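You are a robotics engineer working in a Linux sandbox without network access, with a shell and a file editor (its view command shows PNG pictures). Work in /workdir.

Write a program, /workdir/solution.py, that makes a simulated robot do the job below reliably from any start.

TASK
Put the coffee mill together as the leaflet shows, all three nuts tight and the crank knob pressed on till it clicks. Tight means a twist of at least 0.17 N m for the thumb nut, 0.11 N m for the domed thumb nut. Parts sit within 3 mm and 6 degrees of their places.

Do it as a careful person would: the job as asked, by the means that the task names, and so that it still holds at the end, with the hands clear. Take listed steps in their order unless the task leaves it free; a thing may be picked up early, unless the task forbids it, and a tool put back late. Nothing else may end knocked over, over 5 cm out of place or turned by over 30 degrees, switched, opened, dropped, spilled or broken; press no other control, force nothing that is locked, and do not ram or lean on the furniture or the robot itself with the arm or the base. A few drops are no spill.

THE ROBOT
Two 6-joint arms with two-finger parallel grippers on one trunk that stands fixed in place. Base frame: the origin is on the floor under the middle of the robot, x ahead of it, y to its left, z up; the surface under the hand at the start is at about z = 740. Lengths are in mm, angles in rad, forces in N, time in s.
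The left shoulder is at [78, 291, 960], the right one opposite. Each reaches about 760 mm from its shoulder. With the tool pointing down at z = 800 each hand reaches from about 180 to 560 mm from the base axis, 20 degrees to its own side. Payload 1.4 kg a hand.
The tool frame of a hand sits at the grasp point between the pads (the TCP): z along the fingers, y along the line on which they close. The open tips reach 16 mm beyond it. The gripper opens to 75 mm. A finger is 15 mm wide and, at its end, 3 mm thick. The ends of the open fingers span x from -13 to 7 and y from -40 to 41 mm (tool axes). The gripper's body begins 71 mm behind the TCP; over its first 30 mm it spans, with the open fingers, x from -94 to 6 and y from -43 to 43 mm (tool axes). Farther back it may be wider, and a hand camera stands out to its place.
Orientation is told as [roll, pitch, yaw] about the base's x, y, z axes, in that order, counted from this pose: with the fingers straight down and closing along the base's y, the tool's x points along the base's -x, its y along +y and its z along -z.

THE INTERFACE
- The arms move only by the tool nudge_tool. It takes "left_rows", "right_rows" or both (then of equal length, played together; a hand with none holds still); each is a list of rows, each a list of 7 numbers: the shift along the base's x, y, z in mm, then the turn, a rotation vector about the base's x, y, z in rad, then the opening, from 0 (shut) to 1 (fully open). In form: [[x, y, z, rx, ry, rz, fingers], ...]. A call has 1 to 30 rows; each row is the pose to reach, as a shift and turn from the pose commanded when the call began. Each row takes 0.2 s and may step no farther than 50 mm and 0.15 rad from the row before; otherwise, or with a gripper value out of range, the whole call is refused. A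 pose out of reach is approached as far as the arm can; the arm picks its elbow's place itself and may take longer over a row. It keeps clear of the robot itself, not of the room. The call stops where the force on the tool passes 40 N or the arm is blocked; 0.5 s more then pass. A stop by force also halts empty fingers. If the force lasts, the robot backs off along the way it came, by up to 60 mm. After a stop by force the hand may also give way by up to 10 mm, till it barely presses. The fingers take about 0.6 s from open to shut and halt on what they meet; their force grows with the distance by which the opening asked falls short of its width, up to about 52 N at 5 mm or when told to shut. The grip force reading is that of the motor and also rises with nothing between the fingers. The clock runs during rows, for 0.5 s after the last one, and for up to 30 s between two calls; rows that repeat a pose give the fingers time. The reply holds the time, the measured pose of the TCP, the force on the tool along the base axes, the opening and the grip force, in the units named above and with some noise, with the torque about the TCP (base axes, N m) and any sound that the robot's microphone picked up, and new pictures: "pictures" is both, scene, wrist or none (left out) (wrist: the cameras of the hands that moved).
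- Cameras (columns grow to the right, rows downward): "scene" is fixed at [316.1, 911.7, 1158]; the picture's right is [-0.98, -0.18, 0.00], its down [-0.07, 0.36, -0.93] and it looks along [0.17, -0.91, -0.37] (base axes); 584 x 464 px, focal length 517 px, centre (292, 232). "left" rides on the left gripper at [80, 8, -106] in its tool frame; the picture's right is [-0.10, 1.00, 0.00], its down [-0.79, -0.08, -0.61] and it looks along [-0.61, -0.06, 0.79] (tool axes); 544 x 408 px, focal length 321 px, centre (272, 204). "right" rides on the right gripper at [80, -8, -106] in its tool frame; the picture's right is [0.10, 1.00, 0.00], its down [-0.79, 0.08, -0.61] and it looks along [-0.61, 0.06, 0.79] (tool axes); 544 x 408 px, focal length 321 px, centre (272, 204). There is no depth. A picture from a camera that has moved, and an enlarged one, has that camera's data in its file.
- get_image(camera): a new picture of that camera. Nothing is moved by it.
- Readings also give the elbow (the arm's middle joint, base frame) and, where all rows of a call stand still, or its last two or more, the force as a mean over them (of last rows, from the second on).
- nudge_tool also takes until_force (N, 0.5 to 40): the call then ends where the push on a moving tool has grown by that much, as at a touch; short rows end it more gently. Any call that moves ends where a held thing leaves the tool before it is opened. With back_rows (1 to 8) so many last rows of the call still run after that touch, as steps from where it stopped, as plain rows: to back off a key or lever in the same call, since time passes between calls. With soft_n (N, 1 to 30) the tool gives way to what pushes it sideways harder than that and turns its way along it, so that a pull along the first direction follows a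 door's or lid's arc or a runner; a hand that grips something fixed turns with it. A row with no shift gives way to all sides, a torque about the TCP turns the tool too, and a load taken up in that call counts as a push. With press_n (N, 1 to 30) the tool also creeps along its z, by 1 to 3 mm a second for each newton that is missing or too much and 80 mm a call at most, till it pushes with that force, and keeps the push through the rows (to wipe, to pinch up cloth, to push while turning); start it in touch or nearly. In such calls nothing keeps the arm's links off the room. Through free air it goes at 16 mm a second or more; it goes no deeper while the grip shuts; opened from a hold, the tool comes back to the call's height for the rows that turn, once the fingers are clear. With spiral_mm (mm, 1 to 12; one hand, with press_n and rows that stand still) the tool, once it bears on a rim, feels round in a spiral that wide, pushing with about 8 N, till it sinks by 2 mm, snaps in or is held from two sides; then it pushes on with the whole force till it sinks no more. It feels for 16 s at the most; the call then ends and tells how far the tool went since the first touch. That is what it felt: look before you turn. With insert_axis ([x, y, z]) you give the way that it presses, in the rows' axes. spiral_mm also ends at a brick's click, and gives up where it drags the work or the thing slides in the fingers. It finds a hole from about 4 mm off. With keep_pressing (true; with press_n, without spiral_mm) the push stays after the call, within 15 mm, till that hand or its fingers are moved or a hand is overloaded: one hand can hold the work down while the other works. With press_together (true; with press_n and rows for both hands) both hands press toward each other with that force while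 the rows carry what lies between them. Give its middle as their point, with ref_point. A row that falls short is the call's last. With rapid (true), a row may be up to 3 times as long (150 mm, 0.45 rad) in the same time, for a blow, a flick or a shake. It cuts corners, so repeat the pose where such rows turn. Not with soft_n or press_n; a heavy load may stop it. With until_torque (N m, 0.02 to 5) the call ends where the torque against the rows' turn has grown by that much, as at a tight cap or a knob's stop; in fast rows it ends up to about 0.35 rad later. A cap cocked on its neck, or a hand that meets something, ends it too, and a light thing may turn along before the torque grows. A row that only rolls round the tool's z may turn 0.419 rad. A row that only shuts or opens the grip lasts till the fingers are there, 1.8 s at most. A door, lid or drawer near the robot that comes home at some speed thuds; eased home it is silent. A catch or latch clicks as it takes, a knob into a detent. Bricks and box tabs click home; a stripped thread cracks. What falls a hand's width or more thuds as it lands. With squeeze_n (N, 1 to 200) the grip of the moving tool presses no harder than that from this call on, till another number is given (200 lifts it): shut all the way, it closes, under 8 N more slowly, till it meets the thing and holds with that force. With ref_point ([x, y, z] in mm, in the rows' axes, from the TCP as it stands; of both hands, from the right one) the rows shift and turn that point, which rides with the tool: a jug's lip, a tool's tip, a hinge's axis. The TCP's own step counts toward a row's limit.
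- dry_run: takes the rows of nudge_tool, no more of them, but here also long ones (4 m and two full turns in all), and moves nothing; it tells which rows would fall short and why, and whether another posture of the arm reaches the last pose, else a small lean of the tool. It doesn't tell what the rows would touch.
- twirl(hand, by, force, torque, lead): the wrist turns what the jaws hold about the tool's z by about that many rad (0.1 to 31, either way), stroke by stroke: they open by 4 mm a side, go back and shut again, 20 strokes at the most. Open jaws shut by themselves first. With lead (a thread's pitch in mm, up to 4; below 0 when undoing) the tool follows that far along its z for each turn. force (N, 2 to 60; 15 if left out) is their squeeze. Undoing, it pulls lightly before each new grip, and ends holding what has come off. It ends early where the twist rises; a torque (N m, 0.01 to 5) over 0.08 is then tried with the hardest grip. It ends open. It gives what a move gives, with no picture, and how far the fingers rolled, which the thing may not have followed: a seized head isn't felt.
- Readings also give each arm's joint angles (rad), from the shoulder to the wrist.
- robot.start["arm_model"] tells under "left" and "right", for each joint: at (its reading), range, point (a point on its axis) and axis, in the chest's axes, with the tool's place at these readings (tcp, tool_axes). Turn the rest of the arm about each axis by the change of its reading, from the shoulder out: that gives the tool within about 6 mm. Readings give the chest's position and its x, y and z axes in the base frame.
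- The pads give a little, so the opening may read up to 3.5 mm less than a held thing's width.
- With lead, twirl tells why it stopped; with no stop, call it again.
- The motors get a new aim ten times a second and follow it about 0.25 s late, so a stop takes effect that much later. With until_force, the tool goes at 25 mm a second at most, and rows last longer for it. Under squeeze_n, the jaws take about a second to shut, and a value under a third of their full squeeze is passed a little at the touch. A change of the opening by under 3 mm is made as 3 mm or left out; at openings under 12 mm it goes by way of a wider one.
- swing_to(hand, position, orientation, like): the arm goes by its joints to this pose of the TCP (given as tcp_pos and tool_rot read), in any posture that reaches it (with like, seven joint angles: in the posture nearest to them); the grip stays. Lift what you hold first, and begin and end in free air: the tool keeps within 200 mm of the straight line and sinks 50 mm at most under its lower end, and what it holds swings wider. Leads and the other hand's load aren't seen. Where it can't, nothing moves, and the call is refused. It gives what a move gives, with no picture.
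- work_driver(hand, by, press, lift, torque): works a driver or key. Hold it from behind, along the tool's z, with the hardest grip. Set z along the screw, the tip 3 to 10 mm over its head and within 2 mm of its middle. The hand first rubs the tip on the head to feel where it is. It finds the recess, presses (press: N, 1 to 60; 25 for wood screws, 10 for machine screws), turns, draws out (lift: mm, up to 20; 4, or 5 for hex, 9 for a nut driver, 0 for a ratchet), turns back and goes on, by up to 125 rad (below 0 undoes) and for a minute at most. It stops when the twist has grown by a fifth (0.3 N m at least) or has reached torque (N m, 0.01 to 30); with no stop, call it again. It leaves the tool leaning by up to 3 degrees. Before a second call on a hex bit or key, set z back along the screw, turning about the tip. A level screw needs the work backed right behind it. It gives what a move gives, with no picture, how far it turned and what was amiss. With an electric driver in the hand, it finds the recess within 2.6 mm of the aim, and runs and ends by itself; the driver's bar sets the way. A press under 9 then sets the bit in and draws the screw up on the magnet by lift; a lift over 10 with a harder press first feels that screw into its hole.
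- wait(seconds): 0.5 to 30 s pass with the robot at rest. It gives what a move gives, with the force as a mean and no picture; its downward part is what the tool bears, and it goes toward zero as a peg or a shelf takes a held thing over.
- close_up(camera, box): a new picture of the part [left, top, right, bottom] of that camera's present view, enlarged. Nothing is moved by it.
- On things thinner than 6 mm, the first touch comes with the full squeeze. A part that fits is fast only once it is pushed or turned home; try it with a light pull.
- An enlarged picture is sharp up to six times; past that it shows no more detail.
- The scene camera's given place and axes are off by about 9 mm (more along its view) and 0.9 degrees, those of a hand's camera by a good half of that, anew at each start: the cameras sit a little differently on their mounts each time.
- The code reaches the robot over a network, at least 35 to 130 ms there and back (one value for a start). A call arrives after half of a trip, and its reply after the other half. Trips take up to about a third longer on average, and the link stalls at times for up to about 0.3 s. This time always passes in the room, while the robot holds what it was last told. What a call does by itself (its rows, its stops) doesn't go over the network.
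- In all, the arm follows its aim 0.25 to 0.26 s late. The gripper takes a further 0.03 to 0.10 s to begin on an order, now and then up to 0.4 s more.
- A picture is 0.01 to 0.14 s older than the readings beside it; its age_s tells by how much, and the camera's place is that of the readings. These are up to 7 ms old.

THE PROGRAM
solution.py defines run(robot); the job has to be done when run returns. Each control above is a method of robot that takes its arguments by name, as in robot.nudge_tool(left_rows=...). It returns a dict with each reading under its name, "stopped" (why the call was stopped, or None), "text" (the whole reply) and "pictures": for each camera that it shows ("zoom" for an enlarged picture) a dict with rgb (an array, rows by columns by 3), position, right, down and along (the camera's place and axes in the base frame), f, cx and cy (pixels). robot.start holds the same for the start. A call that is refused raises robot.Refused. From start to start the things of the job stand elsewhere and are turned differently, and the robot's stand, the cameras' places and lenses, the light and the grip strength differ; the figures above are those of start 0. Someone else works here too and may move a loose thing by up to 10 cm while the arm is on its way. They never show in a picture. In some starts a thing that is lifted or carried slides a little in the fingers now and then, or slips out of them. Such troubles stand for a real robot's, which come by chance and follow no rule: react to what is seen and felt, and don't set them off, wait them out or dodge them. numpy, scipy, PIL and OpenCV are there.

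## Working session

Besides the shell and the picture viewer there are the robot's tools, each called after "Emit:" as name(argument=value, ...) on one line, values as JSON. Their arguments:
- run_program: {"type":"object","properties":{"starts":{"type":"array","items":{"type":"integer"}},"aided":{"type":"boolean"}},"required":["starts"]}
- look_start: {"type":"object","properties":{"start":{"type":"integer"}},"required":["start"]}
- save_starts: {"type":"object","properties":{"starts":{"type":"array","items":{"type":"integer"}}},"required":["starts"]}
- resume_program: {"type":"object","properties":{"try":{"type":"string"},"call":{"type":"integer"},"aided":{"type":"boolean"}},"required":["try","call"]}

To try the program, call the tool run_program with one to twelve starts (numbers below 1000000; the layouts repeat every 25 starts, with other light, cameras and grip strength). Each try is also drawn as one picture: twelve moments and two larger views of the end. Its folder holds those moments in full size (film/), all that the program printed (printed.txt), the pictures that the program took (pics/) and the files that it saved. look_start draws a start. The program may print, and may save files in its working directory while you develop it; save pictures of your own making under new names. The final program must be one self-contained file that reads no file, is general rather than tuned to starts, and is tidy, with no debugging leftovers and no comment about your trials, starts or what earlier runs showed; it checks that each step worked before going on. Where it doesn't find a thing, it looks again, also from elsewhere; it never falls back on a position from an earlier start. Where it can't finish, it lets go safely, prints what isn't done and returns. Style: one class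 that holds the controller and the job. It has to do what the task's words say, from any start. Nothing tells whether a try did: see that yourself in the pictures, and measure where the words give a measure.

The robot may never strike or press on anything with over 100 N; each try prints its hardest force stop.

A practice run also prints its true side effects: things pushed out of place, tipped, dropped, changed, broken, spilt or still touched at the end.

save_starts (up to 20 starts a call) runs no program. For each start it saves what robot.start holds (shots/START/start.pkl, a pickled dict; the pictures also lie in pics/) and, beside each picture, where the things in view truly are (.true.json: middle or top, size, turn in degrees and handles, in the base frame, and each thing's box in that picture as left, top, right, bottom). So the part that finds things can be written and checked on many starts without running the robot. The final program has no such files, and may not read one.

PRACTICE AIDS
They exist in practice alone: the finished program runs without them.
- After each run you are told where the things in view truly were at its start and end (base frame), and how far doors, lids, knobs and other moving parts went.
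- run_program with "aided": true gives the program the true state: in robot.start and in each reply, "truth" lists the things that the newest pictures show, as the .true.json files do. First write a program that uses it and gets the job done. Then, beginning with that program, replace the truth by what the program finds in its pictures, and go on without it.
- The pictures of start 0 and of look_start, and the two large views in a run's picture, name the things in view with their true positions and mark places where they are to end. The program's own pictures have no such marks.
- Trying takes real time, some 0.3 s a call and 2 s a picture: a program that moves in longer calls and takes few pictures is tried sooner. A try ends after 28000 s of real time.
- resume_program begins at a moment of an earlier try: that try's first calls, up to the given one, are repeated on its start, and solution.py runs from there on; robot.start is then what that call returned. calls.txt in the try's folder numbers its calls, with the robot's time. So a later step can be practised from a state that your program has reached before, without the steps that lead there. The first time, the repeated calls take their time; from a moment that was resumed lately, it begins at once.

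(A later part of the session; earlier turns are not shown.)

```bash
cd /workdir; cat src/c_wfind.py src/c_xgrip.py src/d_core.py
```

```text
# ---------------------------------------------------------------- searching the table

CELL = 2.0
WHOLE_TABLE = np.array([(130.0, -420.0), (790.0, 560.0)])
# Colours against the table's, as logarithms of red / green, blue / green and green: mean and spread.
RED = ((1.05, -0.17, -1.5), (0.3, 0.25, 0.8))
BRASS = ((0.25, -1.1, -0.6), (0.17, 0.4, 0.7))
BLUE = ((-0.42, 0.58, -1.2), (0.25, 0.22, 0.7))
BLACK = ((0.0, 0.03, -1.4), (0.07, 0.14, 0.45))
STEEL = ((0.0, 0.0, -0.3), (0.07, 0.14, 0.7))
WOOD = ((0.36, -0.35, -1.2), (0.16, 0.35, 0.7))
DARK_WOOD = ((0.19, -0.08, -1.1), (0.08, 0.16, 0.4))
# For each kind of thing: its colour, into how many like sectors it divides as seen from above
# (0 if it is round), and the score from which it counts as found.
LOOKS = {'lid': (BRASS, 0, 1.2), 'hopper': (RED, 4, 1.1), 'case': (WOOD, 4, 0.8), 'rack': (WOOD, 2, 0.7),
         'drawer': (WOOD, 1, 1.1), 'block': (WOOD, 1, 0.9), 'ring': (BLACK, 0, 1.2), 'wheel': (BLACK, 0, 1.2),
         'knob': (DARK_WOOD, 0, 1.1), 'nut': (BRASS, 0, 1.0), 'bush': (BLUE, 0, 1.2), 'crank': (STEEL, 1, 1.0),
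         'dome': (STEEL, 0, 1.1), 'washer': (BRASS, 0, 1.2)}
# How far a close look may correct a thing's pose, where that differs from the rule: shifts and turns.
DOUBTS = {'case': (6, 6, 3, 0.02, 0.02, 0.03), 'spindle': (4, 4, 2, 0.008, 0.008, 0.05),
          'crank': (4, 4, 2, 0.015, 0.03, 0.08)}
HIDDEN_CASE = 4, 4, 1.5, 0.002, 0.002, 0.0005
ON_THE_BLOCK = {'spindle': shift(z=8), 'washer': shift(0, -52, 33)}
# Places to look from: bearing and distance from the arm's foot, the hand's yaw and pitch, its opening.
VIEWPOINTS = {'left': [(30, 320, -90, 0, 40), (30, 260, -60, 30, 20), (0, 410, -95, 0, 0), (-15, 320, 90, 0, 0),
                       (-30, 320, -30, 0, 0), (-60, 260, 60, 30, 0)],
              'right': [(0, 320, 60, 15, 40), (30, 320, -90, 0, 20), (60, 320, -60, 30, 0), (45, 320, 80, 0, 0),
                        (25, 410, 70, 10, 0), (10, 320, 30, 20, 0)]}


def uncovered(view, blockers):
    """A mask of the pixels that neither the robot nor the (shape, pose) pairs cover."""
    ground = on_level(view, np.dstack(np.meshgrid(*[np.arange(2, size - 2) for size in view.size])), TABLE)
    mask = np.pad(~behind_platform(ground, view.camera[:3, 3]), 2).astype(np.uint8)
    pieces = [carry(view.tool, hull.corners) for hull in view.hulls[:-1]]
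    for piece in pieces + [carry(pose, piece) for shape, pose in blockers for piece in shape.pieces]:
        piece = piece[carry(inverse(view.camera), piece)[:, 2] > 10]
        if len(piece):
            cv2.fillConvexPoly(mask, cv2.convexHull(project(view, piece).astype(np.int32)), 0)
    return cv2.erode(mask, np.ones((5, 5), np.uint8)).astype(np.float32)


def level_grid(area, z, cell):
    return np.dstack(np.broadcast_arrays(*np.meshgrid(*[np.arange(*span, cell) for span in area.T]), z))


def tints(view):
    """The picture's colours against the table's, which is the commonest light grey on its level."""
    logs = np.log(view.rgb.astype(np.float32) + 4)
    pixels = project(view, level_grid(WHOLE_TABLE, TABLE, 8))
    seen = sample(logs, pixels)[sample(uncovered(view, ()), pixels) > 0.5]
    grey = seen[np.ptp(seen, axis=1) < 0.3]
    if len(grey) > 20:
        logs -= np.median(grey[grey[:, 1] > np.percentile(grey[:, 1], 95) - 0.35], axis=0)
    return np.dstack([logs[..., 0] - logs[..., 1], logs[..., 2] - logs[..., 1], logs[..., 1]])


def colour_match(view, colour):
    """How well each pixel fits a colour; steel is as grey as the table, and is told by its glints."""
    if view.tints is None:
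        view.tints = tints(view)
    match = 1 / (1 + (((view.tints - np.float32(colour[0])) / np.float32(colour[1])) ** 2 @ np.float32([0.25] * 3)) ** 2)
    if colour is STEEL:
        light = cv2.GaussianBlur(view.tints[..., 2], (0, 0), 0.8)
        contrast = cv2.morphologyEx(light, cv2.MORPH_GRADIENT, np.ones((5, 5), np.uint8))
        match *= np.clip(contrast / 0.25 - 0.4, 0, 1)
    return match


@functools.lru_cache(maxsize=None)
def top_pattern(kind):
    """What a thing shows from above, height by height: level edges, its bulk and the moat round it."""
    def some(points, count):
        return points[np.random.default_rng(0).permutation(len(points))[:count]]
    shape = SHAPES[kind]
    points, directions = shape_edges(shape, None, max(2.0, shape.reach / 9))
    keep = (np.abs(directions[:, 2]) < 0.01) & (points[:, 2] > 2)
    keep &= ~behind_shape(shape, np.eye(4), points, shape.middle + (0, 0, 1e5))
    points, directions, levels = points[keep], directions[keep], []
    while len(points) > 0.15 * keep.sum():
        z = max(np.unique(points[:, 2]), key=lambda z: (np.abs(points[:, 2] - z) < 1).sum())
        here = np.abs(points[:, 2] - z) < 1
        grid = level_grid(np.array([shape.low[:2] - 16, shape.high[:2] + 16]), z - 1.5, 1.5).reshape(-1, 3)
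        bulk = np.any([inside(solid, grid, -1) for solid in shape.solids], axis=0)
        gap = cKDTree(shape.skin[:, :2]).query(grid[:, :2])[0]
        levels.append(Record(z=z, edge=points[here], normals=directions[here][:, [1, 0, 2]] * (-1, 1, 0),
                             bulk=some(grid[bulk], 24), moat=some(grid[(gap > 10) & (gap < 16)], 24)))
        points, directions = points[~here], directions[~here]
    return levels


def plan_layer(views, masks, matches, area, z):
    """The views' mean on a level grid, in three planes: two for edge directions, one for the colour."""
    grid = level_grid(area, z, CELL).astype(np.float32)
    total, weights = 0, 0.35
    for view, mask, match in zip(views, masks, matches):
        local = cv2.transform(grid, inverse(view.camera)[:3])
        depth = np.maximum(local[..., 2], 1)
        pixels = np.dstack([local[..., i] / depth * float(view.f) + float(view.centre[i]) for i in (0, 1)])
        weight = sample(mask, pixels) * np.minimum(1, (350 / depth) ** 2)
        field = edge_field(sample(view.image, pixels), 0.6)
        total = total + weight * np.array([field[..., 0], field[..., 1], sample(match, pixels)])
        weights = weights + weight
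    return total / weights


def pattern_scores(levels, layers, pose, reach):
    """How well the pattern, turned about the pose's origin, fits at each cell that is `reach` from the rim."""
    rows, columns = np.array(layers[0].shape[1:]) - 2 * reach
    scores = np.zeros((rows, columns), np.float32)
    edge_count = sum(len(level.edge) for level in levels)
    for level, layer in zip(levels, layers):
        directions = doubled(level.normals @ pose[:3, :3].T) / edge_count
        share = len(level.edge) / edge_count / 24
        for plane, points, weights in ((0, level.edge, directions[:, 0]), (1, level.edge, directions[:, 1]),
                                       (2, level.bulk, 0.6 * share), (2, level.moat, -0.5 * share)):
            cells = np.round(carry(pose, points)[:, :2] / CELL).astype(int) + reach
            for (i, j), weight in zip(cells, np.broadcast_to(weights, len(cells))):
                cv2.scaleAdd(layer[plane, j:j + rows, i:i + columns], weight, scores, scores)
    return scores


def vote(views, kind, blockers=(), area=WHOLE_TABLE, z=TABLE, count=3):
    """The likeliest places of a thing that stands upright with its middle in the area: (score, pose) pairs."""
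    shape, levels, (colour, sectors, _) = SHAPES[kind], top_pattern(kind), LOOKS[kind]
    radius = np.linalg.norm((shape.skin - shape.middle)[:, :2], axis=1).max()
    reach = int((radius + 18) / CELL)
    masks, matches = [uncovered(view, blockers) for view in views], [colour_match(view, colour) for view in views]
    wider = area + np.array([[-reach], [reach]]) * CELL
    layers = [plan_layer(views, masks, matches, wider, z + level.z) for level in levels]
    poses = [turn(2, yaw) @ shift(*-shape.middle[:2])
             for yaw in (np.arange(0, 2 * math.pi / sectors, 6 / radius) if sectors else [0.0])]
    scores = np.array([pattern_scores(levels, layers, pose, reach) for pose in poses])
    best, found = scores.max(0), []
    for _ in range(count):
        _, score, _, (i, j) = cv2.minMaxLoc(best)
        found.append((score, shift(*area[0] + CELL * np.array([i, j]), z) @ poses[scores[:, j, i].argmax()]))
        cv2.circle(best, (i, j), int(radius / CELL) + 3, -1, -1)
    return found


def opening_seen(views, pose, blockers):
    """Above zero if the views show the case's dark opening in its front, below zero if they show plain wood there."""
    points = carry(pose, [(x, -66, z) for x in (-20, 0, 20, -46, 46) for z in (25, 35, 44)])
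    middle, marks = np.arange(len(points)) < 9, []
    for view in views:
        eye = carry(inverse(pose), view.camera[:3, 3]) - (0, -66, 30)
        seen = in_sight(view, points, blockers)
        if -eye[1] > 0.3 * length(eye) and min(seen[middle].sum(), seen[~middle].sum()) > 2:
            light = np.log(sample(view.rgb, project(view, points)[None])[0, :, 1] + 4.0)
            marks.append(np.clip(light[seen & ~middle].mean() - light[seen & middle].mean() - 0.35, -0.35, 0.6))
    return sum(marks) / (len(marks) + 0.5)


def holes_seen(views, pose, blockers):
    """Above zero if the views show the hopper's holes at the corners where the pose has them, else below zero."""
    patch, marks = level_grid(np.array([(-7, -7), (7.1, 7.1)]), 3.5, 1), []
    for view, (x, y) in itertools.product(views, STUDS):
        for sign in (1, -1):
            points = carry(pose, patch + (x, sign * y, 0))
            if in_sight(view, points[2::5, 2::5].reshape(-1, 3), [(SHAPES['hopper'], pose), *blockers]).all():
                colours = sample(view.image, project(view, points))
                contrast = np.linalg.norm(cv2.blur(colours, (2, 2)) - np.median(colours, (0, 1)), axis=2)[3:-3, 3:-3].max()
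                marks.append(sign * min(contrast / 22 - 1, 1))
    return sum(marks) / (len(marks) + 0.5)


def look_alikes(kind, pose):
    """The poses that a view from above hardly tells from this one."""
    middle, sectors = shift(*SHAPES[kind].middle), LOOKS[kind][1]
    return [pose @ middle @ turn(2, yaw) @ inverse(middle)
            for yaw in np.linspace(0, 2 * math.pi, max(sectors, 2) if sectors else 1, endpoint=False)]


# ---------------------------------------------------------------- holding and fitting

def pinch(offset, tip, yaw=0.0, pitch=0.0):
    """The hand's pose, in a thing's frame, with its fingertips on both sides of the point (0, offset, tip)."""
    back = np.interp(pitch / DEG, [-30, -20, 10, 30, 38, 53], [4, 7, 7, 2.5, 1, -2])
    rise = max(0.0, -12.5 * math.sin(pitch))
    return standing(0, offset, tip + rise, yaw) @ shift(-back) @ pointing(0, pitch) @ shift(-8, 0, -15.5)


PITCH_HANDICAPS = {-30: 12, -20: 9, 0: 1.5, 13: 0, 25: 3, 35: 7, 41: 9, 47: 11, 53: 13}


def grip_rule(width, tip, offset=0.0, bearings=range(0, 180, 15), spares=(), slack=16, flips=(0, math.pi)):
    """How a thing is held: its width between the pads, the height of their tips, and the grasps that may be used.

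    The spares are further places to take it by; only the steep grasps at the others are good for fitting it.
    """
    places = ([(width, tip, offset, bearing, flip, 0) for bearing in bearings for flip in flips]
              + [(*spare, flip, 6) for spare in spares for flip in (0, math.pi)])
    grasps = [Record(pose=turn(2, bearing * DEG) @ pinch(offset, tip, flip, pitch * DEG), width=width,
                     opening=width + slack, handicap=handicap + extra)
              for pitch, handicap in PITCH_HANDICAPS.items() for width, tip, offset, bearing, flip, extra in places]
    return Record(width=width, tip=tip, grasps=grasps, good=np.array([grasp.handicap < 5 for grasp in grasps]))


GRIPS = {'case': grip_rule(43, 81, 43.5, range(0, 360, 90)),
         'drawer': grip_rule(7, 33, -36.5, [0], [(4, 29, 27, 90), (4, 29, 27, -90), (4, 29, 60.2, 0)]),
         'ring': grip_rule(44, 14), 'spindle': grip_rule(10, 64), 'hopper': grip_rule(5, 31, 36.6, range(0, 360, 15), slack=9),
         'nut': grip_rule(22, 13), 'lid': grip_rule(22, 11.5), 'bush': grip_rule(18, 2.5), 'wheel': grip_rule(36, 2),
         'crank': grip_rule(22, 2.5, 0, [0], [(22, 2.5, 0, 0), (8, 9, CRANK_ARM, -90)], flips=[0]),
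         'washer': grip_rule(20, -4, 0, range(60, 121, 15)), 'dome': grip_rule(24, 3), 'knob': grip_rule(31, 14)}


def fitting(host, seat, mouth, turns=24, tilt=0, rest=None, over=None, torque=None):
    """Where a part belongs on the case, and the heights at which it meets its host, is let go and is carried in.

    It fits in so many turns about its axis; one with little play is set on at a tilt (degrees),
    with the leading edge up if it goes over a peg, and down if it goes into a hole.
    """
    return Record(host=host, seat=shift(*seat), mouth=mouth - seat[2], rest=(rest or seat[2]) - seat[2],
                  over=(over or mouth) - seat[2], turns=np.linspace(0, 2 * math.pi, turns, endpoint=False),
                  tilt=tilt * DEG, torque=torque)


# In the leaflet's order.  The torques are as the wrist reads them, its own friction included.
FITTINGS = {
    'case': fitting(None, (0, 0, 0), 0),
    'drawer': fitting('case', (0, -32, 9), 9, turns=1),
    'ring': fitting('case', (0, 0, 78), 90, tilt=-7),
    'spindle': fitting('case', (0, 0, 60), 102, turns=4, over=112),
    'hopper': fitting('case', (0, 0, 90), 108, turns=2, tilt=8, over=185),
    'first nut': fitting('case', (*STUDS[0], 94), 108, tilt=10, rest=100, torque=0.32),
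    'second nut': fitting('case', (*STUDS[1], 94), 108, tilt=10, rest=100, torque=0.32),
    'lid': fitting('spindle', (0, 0, 124), 190),
    'bush': fitting('spindle', (0, 0, 146), 190),
    'wheel': fitting('spindle', (0, 0, 156), 190),
    'crank': fitting('spindle', (0, 0, 164), 190, turns=1, tilt=10),
    'washer': fitting('spindle', (0, 0, 174), 190, tilt=10, rest=178.5),
    'dome': fitting('spindle', (0, 0, 177.5), 190, tilt=10, rest=184, torque=0.28),
    'knob': fitting('crank', (CRANK_ARM, 0, 170), 185, tilt=10, rest=171),
}
WEIGHTS = {'case': 7.0, 'drawer': 0.9, 'ring': 1.4, 'spindle': 1.1, 'hopper': 2.6, 'nut': 0.5, 'lid': 2.0,
           'crank': 0.8, 'dome': 0.6}
HOVER = 22
THREAD_TURNS = 6.2
# The drawer's way in: it starts this far out, and the fingers that hold it can follow it this far.
DRAWER_START, DRAWER_END = shift(y=-109), shift(y=-28)
# The widest gap at which it counts as shut.
DRAWER_SHUT = 2.5
# Poses of the shut fingers on the drawer's knob, leaning away from the case.
DRAWER_KNOB = 0, -64, 21
DRAWER_PUSHES = [turn(0, lean * DEG) @ pinch(0, 0, flip, pitch * DEG)
                 for lean in (20, 35) for pitch in (0, 15, 30) for flip in (0, math.pi)]
# Poses of a level hand at the crank's end: with a finger on each side, and with one above and one below.
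CRANK_CAGES = [standing(0, 0, 6, math.pi + side * DEG) @ pointing(0, pitch * DEG) @ shift(-1, 0, -3)
               for pitch in (84, 76, 68) for side in (0, -15, 15, -30, 30)]
KNOB_PINCHES = [standing(1, 0, 20, math.pi + side * DEG) @ pointing(0, 84 * DEG) @ turn(2, roll) @ shift(-1, 0, -12)
                for side in (0, -15, 15, -30, 30, -45, 45, -60, 60) for roll in (-math.pi / 2, math.pi / 2)]
# Poses, in their frames, from which a hand looks over the case, at a fitted part and along the crank.
PART_VIEWS = [standing(0, 0, height, yaw * DEG) @ shift(-25) @ pointing(0, 13 * DEG)
              for height in (85, 130, 170) for yaw in range(0, 360, 40)]
CASE_VIEWS = [standing(0, 0, 215, yaw * DEG) @ shift(-35) @ pointing() for yaw in (90, 110, 70)]
DRAWER_VIEWS = [standing(0, 0, height, yaw * DEG) @ shift(-85) @ pointing()
                for height in (140, 190) for yaw in (90, 60, 120, 30, 150)]
CRANK_VIEWS = [shift(25, 0, 85) @ pointing(yaw * DEG, pitch * DEG)
               for yaw in (0, 20, 40, 60, 80, 100) for pitch in (10, 25)]
# What has to be free round the case while the drawer goes in, and while the mill is built.
DOCK_ZONE = [box(-91, 91, -91, 91, -1e3, 1e3), box(-48, 48, -215, 0, -1e3, 1e3)]
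SITE_ZONE = [box(-103, 103, -103, 103, -1e3, 1e3), box(-40, 40, -130, 0, -1e3, 1e3)]


def in_zone(zone, pose, points, margin=0.0):
    local = carry(inverse(pose), points)
    return np.any([inside(solid, local, margin) for solid in zone], axis=0)


def drawer_at(depth, aside=0.0, yaw=0.0, height=0.0):
    """The drawer's pose, against its seat, on its way in; the yaw (degrees) is about its far end."""
    return DRAWER_START @ standing(aside, 62 + depth, height, yaw * DEG) @ shift(y=-62)


def drawn_out(gap):
    """The drawer's pose, against its seat, when it stands so far out; from half way on it droops over the sill."""
    droop = min(2.7 / max(95 - gap, 1), 0.12) * np.clip((gap - 35) / 10, 0, 1)
    return shift(y=-33) @ turn(0, droop) @ shift(y=33 - gap)


def lift_from(pose):
    """The poses that a thing passes when it is taken from here or set down here."""
    return [raised(pose, 50), raised(pose, 5)]


def ways_in(name, site):
    """For each turn in which a part fits, the poses that it passes on its way on to a case at the site."""
    rule = FITTINGS[name]
    passed = ([drawer_at(0, height=45), drawer_at(8, -3, 7), drawer_at(8, 3, -7), DRAWER_END] if name == 'drawer'
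              else [shift(z=rule.over + HOVER + 5), shift(z=rule.rest + 5)])
    return [[site @ rule.seat @ turn(2, spin) @ pose for pose in passed] for spin in rule.turns]


def awkwardness(name):
    """A handicap for each turn and grasp: the knob goes on best where the camera sees the crank from the side."""
    rule, grasps = FITTINGS[name], GRIPS[name.split()[-1]].grasps
    return 16 * (name == 'knob') * np.abs([[[(turn(2, spin) @ grasp.pose)[1, 1] for grasp in grasps]]
                                           for spin in rule.turns])


def crank_end(pose):
    return standing(*carry(pose, (CRANK_ARM, 0, 0)), yaw_of(pose))


# ---------------------------------------------------------------- the controller and the job

class Setback(Exception):
    """A step did not work out."""


class DeadEnd(Setback):
    """No way was found to do a step within the present safety margins."""


class MillBuilder:
    def __init__(self, robot):
        self.robot = robot
        self.arms = [self.make_arm(side, sign) for side, sign in (('left', 1), ('right', -1))]
        self.things = {}
        self.seen = []
        self.bench = None
        self.back = math.inf
        self.sites = {}
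        self.disturbed = False
        self.setbacks = 0
        self.shyness = 0.0
        self.caution = 1.0
        self.dice = np.random.default_rng(0)
        self.take_readings(robot.start)
        for arm in self.arms:
            arm.aim = arm.readings.copy()
            arm.asked = arm.opening

    def make_arm(self, side, sign):
        start = self.robot.start
        foot = np.add(start['arm_model'][side]['point'][0], start['chest position'])
        return Record(side=side, sign=sign, foot=shift(foot[0], foot[1], start['chest position'][2]),
                      mount=inverse(tool_pose(start, side)) @ camera_pose(start['pictures'][side]),
                      calibration=CALIBRATION_MEAN.copy(), push=np.zeros(6), doubt=np.full(6, 0.002 ** 2), fingers=None,
                      weight=0.0, sag=np.zeros(6), held=None, grasp=None, grip=None, origin=None, retreat=None)

    # ------------------------------------------------------------ talking to the robot

    def call(self, control, **arguments):
        try:
            reply = getattr(self.robot, control)(**arguments)
        except self.robot.Refused as refusal:
            raise Setback(f'{control} was refused: {refusal}') from None
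        self.take_readings(reply)
        return reply

    def take_readings(self, reply):
        for arm in self.arms:
            if f'{arm.side}_tcp_pos' in reply:
                arm.readings = joint_angles(arm.foot, tool_pose(reply, arm.side))[0]
                arm.opening = reply[f'{arm.side}_opening']
                arm.twist = reply[f'{arm.side}_wrist_torque'][2]

    def angles(self, arm):
        return link_angles(arm, arm.readings, arm.push)

    def hand(self, arm, angles=None):
        """The hand's true pose, as far as the calibration knows it."""
        return joint_frames(true_foot(arm), self.angles(arm) if angles is None else angles)[-1]

    def solve(self, arm, pose):
        return joint_angles(true_foot(arm), pose, arm.calibration[5:11])

    def other(self, arm):
        return self.arms[arm is self.arms[0]]

    # ------------------------------------------------------------ moving

    def drive(self, arm, path, opening=None, touching=False, rest=1, **options):
        """Lead the links through a list of joint angles, allowing for friction and backlash."""
        opening = arm.asked if opening is None else opening
        last, aim, aims = self.angles(arm), arm.aim, []
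        origin, push, way = arm.readings.copy(), arm.push.copy(), np.zeros(6)
        expected, pace = arm.readings, 0.0
        for target in path:
            moving = np.abs(target - last) > 2e-4
            back = moving & (np.sign(target - last) == -way)
            origin[back], push[back] = expected[back], way[back]
            way = np.where(moving, np.sign(target - last), way)
            pace = max(0.6 * pace, np.abs(target - last).max())
            last = np.where(moving, target, last)
            expected = np.where(moving, target - arm.calibration[5:11] + way * PLAY, expected)
            goal = np.where(moving, expected + joint_leads(target, way), aim)
            step = twist_between(joint_frames(arm.foot, aim)[-1], joint_frames(arm.foot, goal)[-1])
            count = 1 + int(max(length(step[:3]) / 46, length(step[3:]) / 0.14) / (3 if options.get('rapid') else 1))
            aims += [aim + (goal - aim) * (i + 1) / count for i in range(count)]
            aim = goal
        aims += aims[-1:] * rest
        for first in range(0, len(aims), 30):
            reply = self.send(arm, aims[first:first + 30], opening, **options)
        moved = arm.readings - origin
        arm.push = np.clip(push + moved / np.maximum(PLAY, 1e-4), -1, 1)
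        arm.doubt = arm.doubt + 0.0005 ** 2 + (0.004 * min(1, np.abs(moved[1:5]).max())) ** 2
        if not touching:
            gain = (np.abs(moved) > 0.006) * arm.doubt / (arm.doubt + (0.003 + 0.1 * pace) ** 2)
            arm.aim, arm.doubt = arm.aim + gain * (arm.readings - expected), arm.doubt * (1 - gain)
        return reply

    def sag(self, arm, aim):
        """How far the weight that the hand bears bends each joint."""
        frames = joint_frames(arm.foot, aim)
        middle = carry(frames[-1] @ arm.grasp, arm.held.shape.middle) if arm.held else np.zeros(3)
        return arm.weight * joint_effects(frames, middle)[2] / STIFFNESS

    def send(self, arm, aims, opening, **options):
        start = joint_frames(arm.foot, arm.aim + arm.sag)[-1]
        rows = [twist_between(start, joint_frames(arm.foot, aim + self.sag(arm, aim))[-1]).tolist()
                + [float(min(opening / 75, 1))] for aim in aims]
        reply = self.call('nudge_tool', **{f'{arm.side}_rows': rows}, **options)
        arm.aim, arm.sag, arm.asked = aims[-1], self.sag(arm, aims[-1]), opening
        if reply['stopped'] or 'out of reach' in reply['text'] or 'would meet' in reply['text']:
            arm.aim, arm.doubt = arm.readings - arm.sag, arm.doubt + 0.015 ** 2
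            self.shyness += 9 * ("the robot's body" in reply['text'])
            if reply['stopped'] or len(aims) > 1:
                raise Setback(reply['stopped'] or f'the {arm.side} arm fell short')
        return reply

    def bear(self, arm, weight):
        """Take up or give up a weight; the aim is less sure after that."""
        change, arm.weight = abs(weight - arm.weight), weight
        arm.doubt = arm.doubt + (0.002 + 0.001 * change) ** 2
        self.send(arm, [arm.aim] * (3 if change > 2 else 1), arm.asked)

    def line(self, arm, start, end, pace):
        """Joint angles along the straight way between two poses of the hand, or None if out of reach."""
        twist = twist_between(start, end)
        count = 1 + int(max(length(twist[:3]) / pace, length(twist[3:]) / 0.1))
        solved = [self.solve(arm, displaced(start, twist * (i + 1) / count)) for i in range(count)]
        return [angles for angles, _ in solved] if min(room for _, room in solved) > -0.01 else None

    def go(self, arm, goal, pace, **options):
        """Move the hand straight to the goal, by `pace` mm a row."""
        path = self.line(arm, self.hand(arm), goal, pace)
        if path is None:
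            raise Setback(f'the {arm.side} hand cannot reach its goal')
        return self.drive(arm, path, **options)

    def arrive(self, arm, goal):
        """Go slowly down to a goal nearby; the shoulder alone makes up for what friction leaves of the way."""
        aim = goal
        for trial in range(4):
            self.go(arm, aim, 4)
            for _ in range(2):
                above = (self.hand(arm) - goal)[2, 3]
                if above > 2:
                    step = min(above, 8) / length((goal - arm.foot)[:2, 3])
                    self.send(arm, [arm.aim + step * SHOULDER] * 2, arm.asked)
            miss = (goal - self.hand(arm))[:3, 3]
            if max(abs(miss[2]) / 2.5, length(miss[:2]) / 3) < 1 + 0.3 * trial:
                return
            aim = shift(*0.5 * miss) @ aim
            self.go(arm, raised(aim, 15), 6)
        raise Setback(f'the {arm.side} hand does not get to its goal')

    def follow(self, arm, poses, **options):
        solved = [self.solve(arm, pose) for pose in poses]
        if min(room for _, room in solved) < -0.01:
            raise Setback(f'the {arm.side} hand cannot reach its goal')
        return self.drive(arm, [angles for angles, _ in solved], **options)

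    def grip(self, arm, opening, **options):
        return self.send(arm, [arm.aim], opening, **options)

    # ------------------------------------------------------------ what is known of the things

    def add(self, name, pose):
        kind = name.split()[-1]
        self.things[name] = Record(name=name, kind=kind, shape=SHAPES[kind], pose=pose, host=None, seat=None,
                                   lost=False, fitted=False, done=False, turned=0.0, decoys=[])
        return self.things[name]

    def put(self, thing, pose, host=None):
        """Note where a thing is, and on what; whatever rides on it goes along."""
        thing.pose, thing.host = pose, host
        thing.seat = inverse(host.pose) @ pose if host else None
        for rider in self.things.values():
            if rider.host is thing:
                self.put(rider, pose @ rider.seat, thing)

    def lose(self, thing):
        thing.lost = self.disturbed = True
        thing.fitted = False
        thing.decoys.append(thing.pose[:2, 3].copy())
        self.put(thing, thing.pose)

    def doubts(self, thing, pose):
        """How often a thing has been missed at this place."""
        return sum(length(pose[:2, 3] - decoy) < 12 for decoy in thing.decoys)

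    def parts(self):
        return [self.things[name] for name in FITTINGS]

    def family(self, thing):
        """The thing and all that rides on it."""
        return [thing] + [member for rider in self.things.values() if rider.host is thing
                          for member in self.family(rider)]

    def body(self, thing):
        return [(member.shape, inverse(thing.pose) @ member.pose) for member in self.family(thing)]

    def scenery(self, *left_out):
        """The (shape, pose) of everything but the families of the given things."""
        for arm in self.arms:
            if arm.held:
                self.put(arm.held, self.hand(arm) @ arm.grasp)
        names = {member.name for thing in left_out for member in self.family(thing)}
        return [(thing.shape, thing.pose) for thing in self.things.values() if thing.name not in names]

    def loose(self):
        """The things that stand on the table by themselves."""
        return [thing for thing in self.things.values()
                if thing.host is None and not any(arm.held is thing for arm in self.arms)]
```

```bash
cd /workdir; cat src/e_plan.py src/f_find.py
```

```text
    # ------------------------------------------------------------ keeping clear

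    def cloud(self, *left_out):
        """Points on all things but the given ones."""
        return np.concatenate([np.zeros((1, 3))] + [carry(pose, shape.skin) for shape, pose in self.scenery(*left_out)])

    def partner_cloud(self, arm):
        partner = self.other(arm)
        return carry(self.hand(partner), hand_wires(round(partner.opening), True))

    def leaflet_distance(self, points):
        """The leaflet leans back from just behind the farthest part."""
        return ((self.back - points[:, 0]) * math.cos(25 * DEG) + (points[:, 2] - TABLE) * math.sin(25 * DEG)).min()

    def clearance(self, arm, pose, opening, cloud):
        """How far the hand stays from the cloud, the table, the leaflet and the robot; -1 where it cannot go."""
        angles, room = self.solve(arm, pose)
        if room < 0.01 + 0.03 * self.caution:
            return -1.0
        hulls, wires = hand_hulls(round(opening)), hand_wires(round(opening), False)
        read = joint_frames(arm.foot, angles - arm.calibration[5:11])[-1]
        body = math.inf if read[0, 3] > 420 else -4 * self.caution + min(
            body_distance(carry(read, wires)) - 5, body_distance(carry(read, [(87, 9 * arm.sign, -124)])) - 21)
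        if body < self.shyness:
            return -1.0
        corners = np.concatenate([hull.corners for hull in hulls])
        outer = carry(pose, corners)
        bulk = outer[corners[:, 2] < -30]
        return min(hull_distance(hulls, carry(inverse(pose), within(cloud, outer, AMPLE))), bulk[:, 2].min() - TABLE,
                   self.leaflet_distance(bulk), body - self.shyness)

    def load_clearance(self, arm, pose, tree):
        """How far the held thing stays from the points of the tree and from the rest; -1 if it leans too far."""
        if arm.held is None:
            return AMPLE
        pose = pose @ arm.grasp
        if arm.held.kind == 'case' and lean_of(pose) > 12 * DEG:
            return -1.0
        skin = np.concatenate([carry(pose @ place, shape.skin[::3]) for shape, place in self.body(arm.held)])
        return min(tree.query(skin, distance_upper_bound=AMPLE)[0].min(), skin[:, 2].min() - TABLE,
                   body_distance(skin), self.leaflet_distance(skin), AMPLE)

    def routes(self, arm, start, goal, aside, gap):
        """Ways between two sets of joint angles, the lowest first: up, across and down.

        Each step up may stray by `aside` mm, to where the gap to the things about is widest.
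        """
        def climb(angles):
            path = [angles]
            for _ in range(13):
                pose = self.hand(arm, path[-1])
                steps = [self.solve(arm, shift(x, y, 15) @ pose)
                         for x, y in itertools.product((0, -aside, aside) if aside else [0], repeat=2)]
                steps = [step for step, room in steps if room > 0.03]
                if not steps:
                    break
                path.append(max(steps, key=gap))
            return path

        def between(a, b):
            return list(np.linspace(a, b, 2 + int(np.abs(b - a).max() / 0.04)))[1:]

        ups, downs = climb(start), climb(goal)
        options = [(up + down + 60 * swing, up, down, swing) for swing in (0, 0.12, 0.25, 0.4)
                   for up, down in itertools.product((0, 3, 6, 9, 13), repeat=2)]
        for _, up, down, swing in sorted(options):
            first, last = ups[:up + 1], downs[down::-1]
            a, b = first[-1] - swing * SHOULDER, last[0] - swing * SHOULDER
            yield first + between(first[-1], a) + between(a, b) + between(b, last[0]) + last[1:]
            straight = None if swing else self.line(arm, self.hand(arm, a), self.hand(arm, b), 15)
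            if straight:
                yield first + straight + last[1:]

    def travel(self, arm, goal, opening=None, **options):
        """Move the hand, with what it holds, to the goal by a way that keeps clear of everything."""
        opening = arm.asked if opening is None else opening
        width = arm.opening if arm.held else opening
        cloud = np.r_[self.cloud(*[arm.held] if arm.held else []), self.partner_cloud(arm)]
        tree = cKDTree(cloud)
        start, (end, _) = self.angles(arm), self.solve(arm, goal)
        known = {}

        def free(angles):
            key = angles.round(3).tobytes()
            if key not in known:
                pose = self.hand(arm, angles)
                known[key] = pose[:3, 3], min(self.clearance(arm, pose, width, cloud),
                                              self.load_clearance(arm, pose, tree))
            return known[key]

        def safe(angles, margin):
            position, room = free(angles)
            return room >= min(margin, *[max(min(gap, 0), gap - 2) + 0.2 * max(0.0, length(position - place) - 30)
                                         for place, gap in (free(start), free(end))])

        for margin, aside in itertools.product((22, 12, 2 + 4 * self.caution), (0, 10)) if free(end)[1] >= 0 else ():
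            for path in self.routes(arm, start, end, aside, lambda angles: free(angles)[1]):
                if all(safe(angles, margin) for angles in path[::4] + path):
                    return self.drive(arm, self.thinned(arm, path), opening, **options)
        raise DeadEnd(f'no clear way for the {arm.side} hand')

    def thinned(self, arm, path):
        """As few of the path's steps as keep the hand's pace moderate."""
        kept, last = [], self.hand(arm, path[0])
        for angles in path[1:-1]:
            pose = self.hand(arm, angles)
            step = twist_between(last, pose)
            if length(step[:3]) > 22 or length(step[3:]) > 0.075:
                kept.append(angles)
                last = pose
        last = kept[-1] if kept else path[0]
        return kept + [last + (path[-1] - last) * share for share in (0.55, 0.85, 1)]

    def park(self, arm):
        place = shift(240, 430 * arm.sign, 985) @ pointing(0.5 * arm.sign, 0.1)
        if length(self.hand(arm)[:3, 3] - place[:3, 3]) > 40:
            self.travel(arm, place)

    # ------------------------------------------------------------ looking

    def look(self, arm, picture=None):
        """A view from the hand's camera: of the given picture, or of a new one."""
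        picture = picture or self.call('get_image', camera=arm.side)['pictures'][arm.side]
        arm.readings = joint_angles(arm.foot, camera_pose(picture) @ inverse(arm.mount))[0]
        view = make_view(picture, self.hand(arm) @ camera_mount(arm), self.hand(arm), arm.opening)
        view.arm, view.readings, view.push, view.slop = arm, arm.readings.copy(), arm.push.copy(), np.zeros(6)
        return view

    def showing(self, arm, thing, hand, opening):
        """The camera's view, and the edge points of a thing that it would show, with the hand at a pose."""
        lens = make_view(self.robot.start['pictures'][arm.side], hand @ camera_mount(arm), hand, opening)
        others = self.scenery(thing)
        return lens, outline(lens, self.body(thing), thing.pose, others, spacing=2)

    def look_at(self, arm, thing, margin):
        """A view enlarged to what should show of a thing, with a margin (mm); None if little should show."""
        lens, edge = self.showing(arm, thing, self.hand(arm), arm.opening)
        if len(edge.pixels) < 10:
            return None
        low, high = edge.pixels.min(0) - margin * edge.scale, edge.pixels.max(0) + margin * edge.scale
        half = lens.size / 2 * np.clip(((high - low) / lens.size).max(), 0.2, 1)
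        middle = np.clip((low + high) / 2, half, lens.size - half)
        window = [int(v) for v in (*(middle - half), *(middle + half))]
        return self.look(arm, self.call('close_up', camera=arm.side, box=window)['pictures']['zoom'])

    def match(self, view, thing, radius, spread, widths=(4, 3, 2, 0.8), starts=24):
        """Fit a thing with its riders to the view, within `radius` mm of where it is thought to be."""
        others, body = self.scenery(thing), self.body(thing)
        return refine(view, body, seek(view, body, thing.pose, radius, others), spread, others, widths, thing.pose, starts)

    def sight(self, arm, thing, radius=10, spread=None):
        """The pose at which a close look shows a thing, or None."""
        view = self.look_at(arm, thing, radius + 2)
        if view is None:
            return None
        if arm.held and arm.held.kind == 'hopper':
            spread = HIDDEN_CASE
        fit = self.match(view, thing, radius, spread or DOUBTS.get(thing.kind, (6, 6, 1.5, 0.01, 0.01, 0.05)))
        return fit.pose if fit.support > 0.45 else None

    def sight_among(self, arm, thing, poses, spread):
        """The pose at which a look shows a part that can slide or swing through the given poses, or None."""
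        view = self.look_at(arm, thing, max(length(carry(pose, thing.shape.middle) - carry(thing.pose, thing.shape.middle))
                                            for pose in poses) + 10)
        if view is None:
            return None
        others, body = self.scenery(thing), self.body(thing)
        fits = [refine(view, body, pose, spread, others, (3,)) for pose in poses]
        fits.sort(key=lambda fit: -(fit.support - 0.3) * math.sqrt(fit.count))
        fits = [refine(view, body, fit.pose, spread, others, (3, 2, 0.8), starts=24) for fit in fits[:3]]
        fit = max(fits, key=lambda fit: (fit.support - 0.3) * math.sqrt(fit.count))
        return fit.pose if fit.support > 0.5 else None

    def locate(self, arm, thing, radius=10):
        """Correct a thing's place by a close look; it is lost if it is not there."""
        pose = self.sight(arm, thing, radius)
        if pose is None:
            self.lose(thing)
            raise Setback(f'the {thing.name} is not where it was')
        thing.lost = False
        self.put(thing, pose, thing.host)

    def check_turn(self, arm, thing):
        """See that the hopper's holes, or the crank's ends, lie as they are thought to."""
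        view, others = self.look_at(arm, thing, 5), self.scenery(thing)
        poses = look_alikes(thing.kind, thing.pose)[:2]
        marks = [holes_seen([view], pose, others) / 4 if thing.kind == 'hopper'
                 else refine(view, self.body(thing), pose, DOUBTS['crank'], others).support for pose in poses]
        if marks[1] > marks[0] + 0.05:
            self.put(thing, poses[1])
            raise Setback(f'the {thing.name} lies the other way round')

    def sight_held(self, arm):
        """See how the thing lies between the fingers, in which it may have slid or tipped."""
        thing = arm.held
        body, others = self.body(thing), self.scenery(thing)
        tip = 0.015 if thing.kind == 'spindle' else 0.07
        spread = 4, 4, 2.5, tip, tip, 0.06 if thing.kind in ('case', 'drawer', 'spindle', 'hopper', 'crank') else 1e-3
        view = self.look_at(arm, thing, 9)
        fits = [(self.match(view, thing, 6, spread), 0.0)] if view else []
        if view and fits[0][0].support < 0.8:
            fits += [(refine(view, body, view.tool @ turn(axis, angle) @ arm.grasp, spread, others, (4, 2, 0.8),
                             thing.pose, 24), 0.015) for axis in (0, 1) for angle in (-tip, tip)]
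        if all(fit.support < 0.55 for fit, _ in fits):
            view = self.look_at(arm, thing, 35)
            fits += [(refine(view, body, raised(view.tool @ turn(1, angle) @ arm.grasp, -drop), spread, others,
                             (4, 2, 0.8), starts=24), 0.1)
                     for drop in range(0, 37, 4) for angle in (-0.15, 0, 0.15) if view]
        fits = [(fit.support - handicap, fit.pose) for fit, handicap in fits if fit.support - handicap > 0.45]
        if not fits:
            raise Setback(f'the {thing.name} does not show in the hand as it should')
        arm.grasp = inverse(self.hand(arm)) @ max(fits, key=lambda fit: fit[0])[1]

    def review(self, arm):
        """Check that the things in the hand camera's view are still where they were."""
        view = self.look(arm)
        for thing in self.loose():
            if not thing.lost and not self.doubts(thing, thing.pose):
                fit = self.match(view, thing, 6, (5, 5, 3, 0.02, 0.02, 0.05), (3, 2), 1)
                if fit.count >= 25 and fit.support < 0.35:
                    self.lose(thing)
        if self.disturbed:
            raise Setback('something has been moved')

    # ------------------------------------------------------------ taking stock

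    def tour(self, arm, offset=0.0):
        """Views of the table from a round of places."""
        with contextlib.suppress(Setback):
            self.park(self.other(arm))
        views = []
        for bearing, radius, yaw, pitch, opening in VIEWPOINTS[arm.side]:
            place = standing(*arm.foot[:2, 3], 990, (bearing + offset) * DEG) @ shift(radius)
            try:
                self.travel(arm, place @ pointing(yaw * DEG, pitch * DEG), opening, rest=2)
            except Setback:
                continue
            views.append(self.look(arm))
        return views

    def survey(self):
        """Calibrate the arms and find all things."""
        views = [self.look(arm, self.robot.start['pictures'][arm.side]) for arm in self.arms]
        for arm in self.arms:
            views += self.tour(arm)
        self.take_stock(views)
        self.widen_bench()
        self.disturbed = any(thing.lost for thing in self.loose())

    def widen_bench(self):
        """Note the stretch of table that things have been found on, and how far back it goes."""
        self.seen += [carry(thing.pose, thing.shape.outline)[:, :2] for thing in self.loose() if not thing.lost]
        hull = ConvexHull(np.concatenate(self.seen))
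        self.bench, self.back = hull.equations, hull.max_bound[0] + 10

    def search(self):
        """Look over the table, from other places each time, for the lost things; else they may be on their block."""
        views, offset = [], self.dice.uniform(-15, 15)
        lost = [thing for thing in self.loose() if thing.lost and thing.kind in LOOKS]
        for arm in sorted(self.arms, key=lambda arm: -arm.sign * sum(thing.pose[1, 3] for thing in lost)):
            if any(thing.lost for thing in lost):
                views += self.tour(arm, offset)
                for thing in lost:
                    if thing.lost:
                        self.find(thing, views)
        for name, seat in ON_THE_BLOCK.items():
            if self.things[name].lost:
                self.put(self.things[name], self.things['block'].pose @ seat, self.things['block'])
        self.widen_bench()
        self.disturbed = False

    def take_stock(self, views):
        for arm in self.arms:
            arm.fingers = fit_mount([view for view in views if view.arm is arm and view.opening > 15], arm.mount)
            arm.calibration[11:] = arm.fingers.twist
        self.calibrate(views, [])
        self.calibrate(views, [sighting for kind in ('lid', 'hopper', 'ring', 'wheel', 'drawer')
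                               for sighting in self.landmark(kind, views)])
        for names, radius in ((('lid', 'hopper', 'case', 'drawer', 'ring', 'wheel'), 15),
                              (('rack', 'block', 'knob', 'first nut', 'second nut', 'bush', 'crank', 'dome'), 5)):
            for name in names:
                thing = self.add(name, shift(z=-1e3))
                if name == 'block':
                    for rider, seat in ON_THE_BLOCK.items():
                        self.put(self.add(rider, thing.pose), thing.pose @ seat, thing)
                self.find(thing, views)
            fits = [(view, thing, self.match(view, thing, radius, (8, 8, 4, 0.02, 0.02, 0.05), (4, 2.5, 1.5), 1))
                    for view in views for thing in self.loose() if not thing.lost and thing.kind != 'rack']
            self.calibrate(views, [found for found in fits if found[2].support > 0.7 and found[2].count > 20])
            for thing in self.loose():
                self.put(thing, thing.pose)

    def landmark(self, kind, views):
        """Sightings of one thing in single views, which need no calibration."""
        fits = []
        for view in views:
            score, pose = vote([view], kind, count=1)[0]
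            fit = refine(view, alone(SHAPES[kind]), pose, (15, 15, 15, 0.05, 0.05, 0.08), widths=(5, 3, 2))
            if score > 0.45 and fit.support > 0.72:
                fits.append((view, fit))
        groups = [[(view, fit) for view, fit in fits if length((fit.pose - centre.pose)[:2, 3]) < 75]
                  for _, centre in fits]
        group = max(groups, key=lambda group: sum(fit.support for _, fit in group), default=[])
        mark = Record(kind='lid' if kind == 'hopper' else kind)
        for _, fit in group:
            mark.pose = standing(*fit.pose[:2, 3], TABLE, yaw_of(fit.pose))
        return [(view, mark, fit) for view, fit in group]

    def find(self, thing, views):
        """Put a thing where the views show it best; it counts as lost while that is in doubt."""
        others = self.scenery(thing, *[other for other in self.things.values() if other.lost])
        body, hopper = self.body(thing), self.things.get('hopper')
        top = hopper if hopper and hopper.host is thing else thing
        height = (top.pose - thing.pose)[2, 3]
        company = [other.pose[:2, 3] for other in self.loose()
                   if other is not thing and other.kind in GRIPS and not other.lost]
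        places = []
        for score, pose in vote(views, top.kind, others, z=TABLE + height):
            apart = min(length(pose[:2, 3] - place) for place in company) if len(company) > 4 else 0
            places.append((score - 0.1 * self.doubts(thing, pose) - np.clip(apart - 140, 0, 150) / 500,
                           raised(pose, -height)))
        rated = []
        for score, pose in places:
            for option in look_alikes(thing.kind, pose) if score > max(rival for rival, _ in places) - 0.15 else ():
                fits = [refine(view, body, option, (3, 3, 1.5, 0.01, 0.01, 0.04), others, (4,)) for view in views]
                support = sum(fit.support * fit.count for fit in fits) / (10 + sum(fit.count for fit in fits))
                if thing.kind == 'case':
                    support += 0.6 * (opening_seen(views, option, others) if len(body) == 1
                                      else math.cos(yaw_of(option) - yaw_of(thing.pose)) / 4)
                if thing.kind == 'hopper':
                    support += 0.1 * holes_seen(views, option, others)
                rated.append((score + support, option))
        score, pose = max(rated, key=lambda option: option[0])
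        rivals = [rival for rival, option in rated
                  if length(carry(option, thing.shape.middle) - carry(pose, thing.shape.middle)) > 30]
        self.put(thing, pose)
        thing.lost = score < LOOKS[thing.kind][2] or thing.kind in GRIPS and thing.kind != 'nut' and max(
            rivals, default=0) > score - 0.08
        return rated

    def calibrate(self, views, sightings):
        """Adjust the arms' calibrations and the things' places until the (view, thing, fit) sightings agree."""
        things = list(dict.fromkeys(thing for _, thing, _ in sightings))
        columns, size = {}, 0
        for group, count in ((self.arms, 17), (things, 3), (views, 6)):
            for item in group:
                columns[item], size = np.arange(size, size + count), size + count
        measured = []
        for view, thing, fit in sightings:
            axes = both_axes(view.camera[:3, :3])
            measured.append((view, thing, inverse(view.camera) @ fit.pose,
                             loosened(axes.T @ fit.information @ axes, (0.25, 0.25, 0.8, 0.003, 0.003, 0.002))))

        def frames_of(view):
            return joint_frames(true_foot(view.arm), link_angles(view.arm, view.readings, view.push) + view.slop)

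        def hold(index, stiffness, miss):
            normal[np.ix_(index, index)] += stiffness
            pull[index] -= stiffness @ miss

        for tolerance in (1e5, 3000, 300, 30, 12, 12):
            normal, pull = np.eye(size) * 1e-6, np.zeros(size)
            for arm in self.arms:
                hold(columns[arm], np.diag(CALIBRATION_SPREAD ** -2), arm.calibration - CALIBRATION_MEAN)
                hold(columns[arm][11:], arm.fingers.information, arm.calibration[11:] - arm.fingers.twist)
            for view in views:
                hold(columns[view], np.eye(6) / 0.0017 ** 2, view.slop)
            for view, thing, relative, information in measured:
                frames = frames_of(view)
                camera = frames[-1] @ camera_mount(view.arm)
                seen, axes = camera @ relative, both_axes(camera[:3, :3])
                is_round = not LOOKS[thing.kind][1]
                miss = twist_between(standing(*thing.pose[:3, 3], yaw_of(seen)) if is_round else thing.pose, seen)
                joints = joint_effects(frames, seen[:3, 3])
                effects = np.c_[rigid_effects(frames[0][:3, 3], np.eye(3), seen[:3, 3])[:, :5], joints,
                                rigid_effects(camera[:3, 3], frames[-1][:3, :3], seen[:3, 3]),
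                                -np.eye(6)[:, [0, 1, 5]] * (1, 1, not is_round), joints]
                weight = axes @ information @ axes.T
                weight /= 1 + miss @ weight @ miss / tolerance
                index = np.r_[columns[view.arm], columns[thing], columns[view]]
                normal[np.ix_(index, index)] += effects.T @ weight @ effects
                pull[index] -= effects.T @ weight @ miss
            step = np.linalg.solve(normal, pull)
            for arm in self.arms:
                arm.calibration = arm.calibration + step[columns[arm]]
            for view in views:
                view.slop = view.slop + step[columns[view]]
            for thing in things:
                x, y, yaw = step[columns[thing]]
                thing.pose = displaced(thing.pose, np.array([x, y, 0, 0, 0, yaw]))
        for view in views:
            view.tool = frames_of(view)[-1]
            view.camera = view.tool @ camera_mount(view.arm)
```

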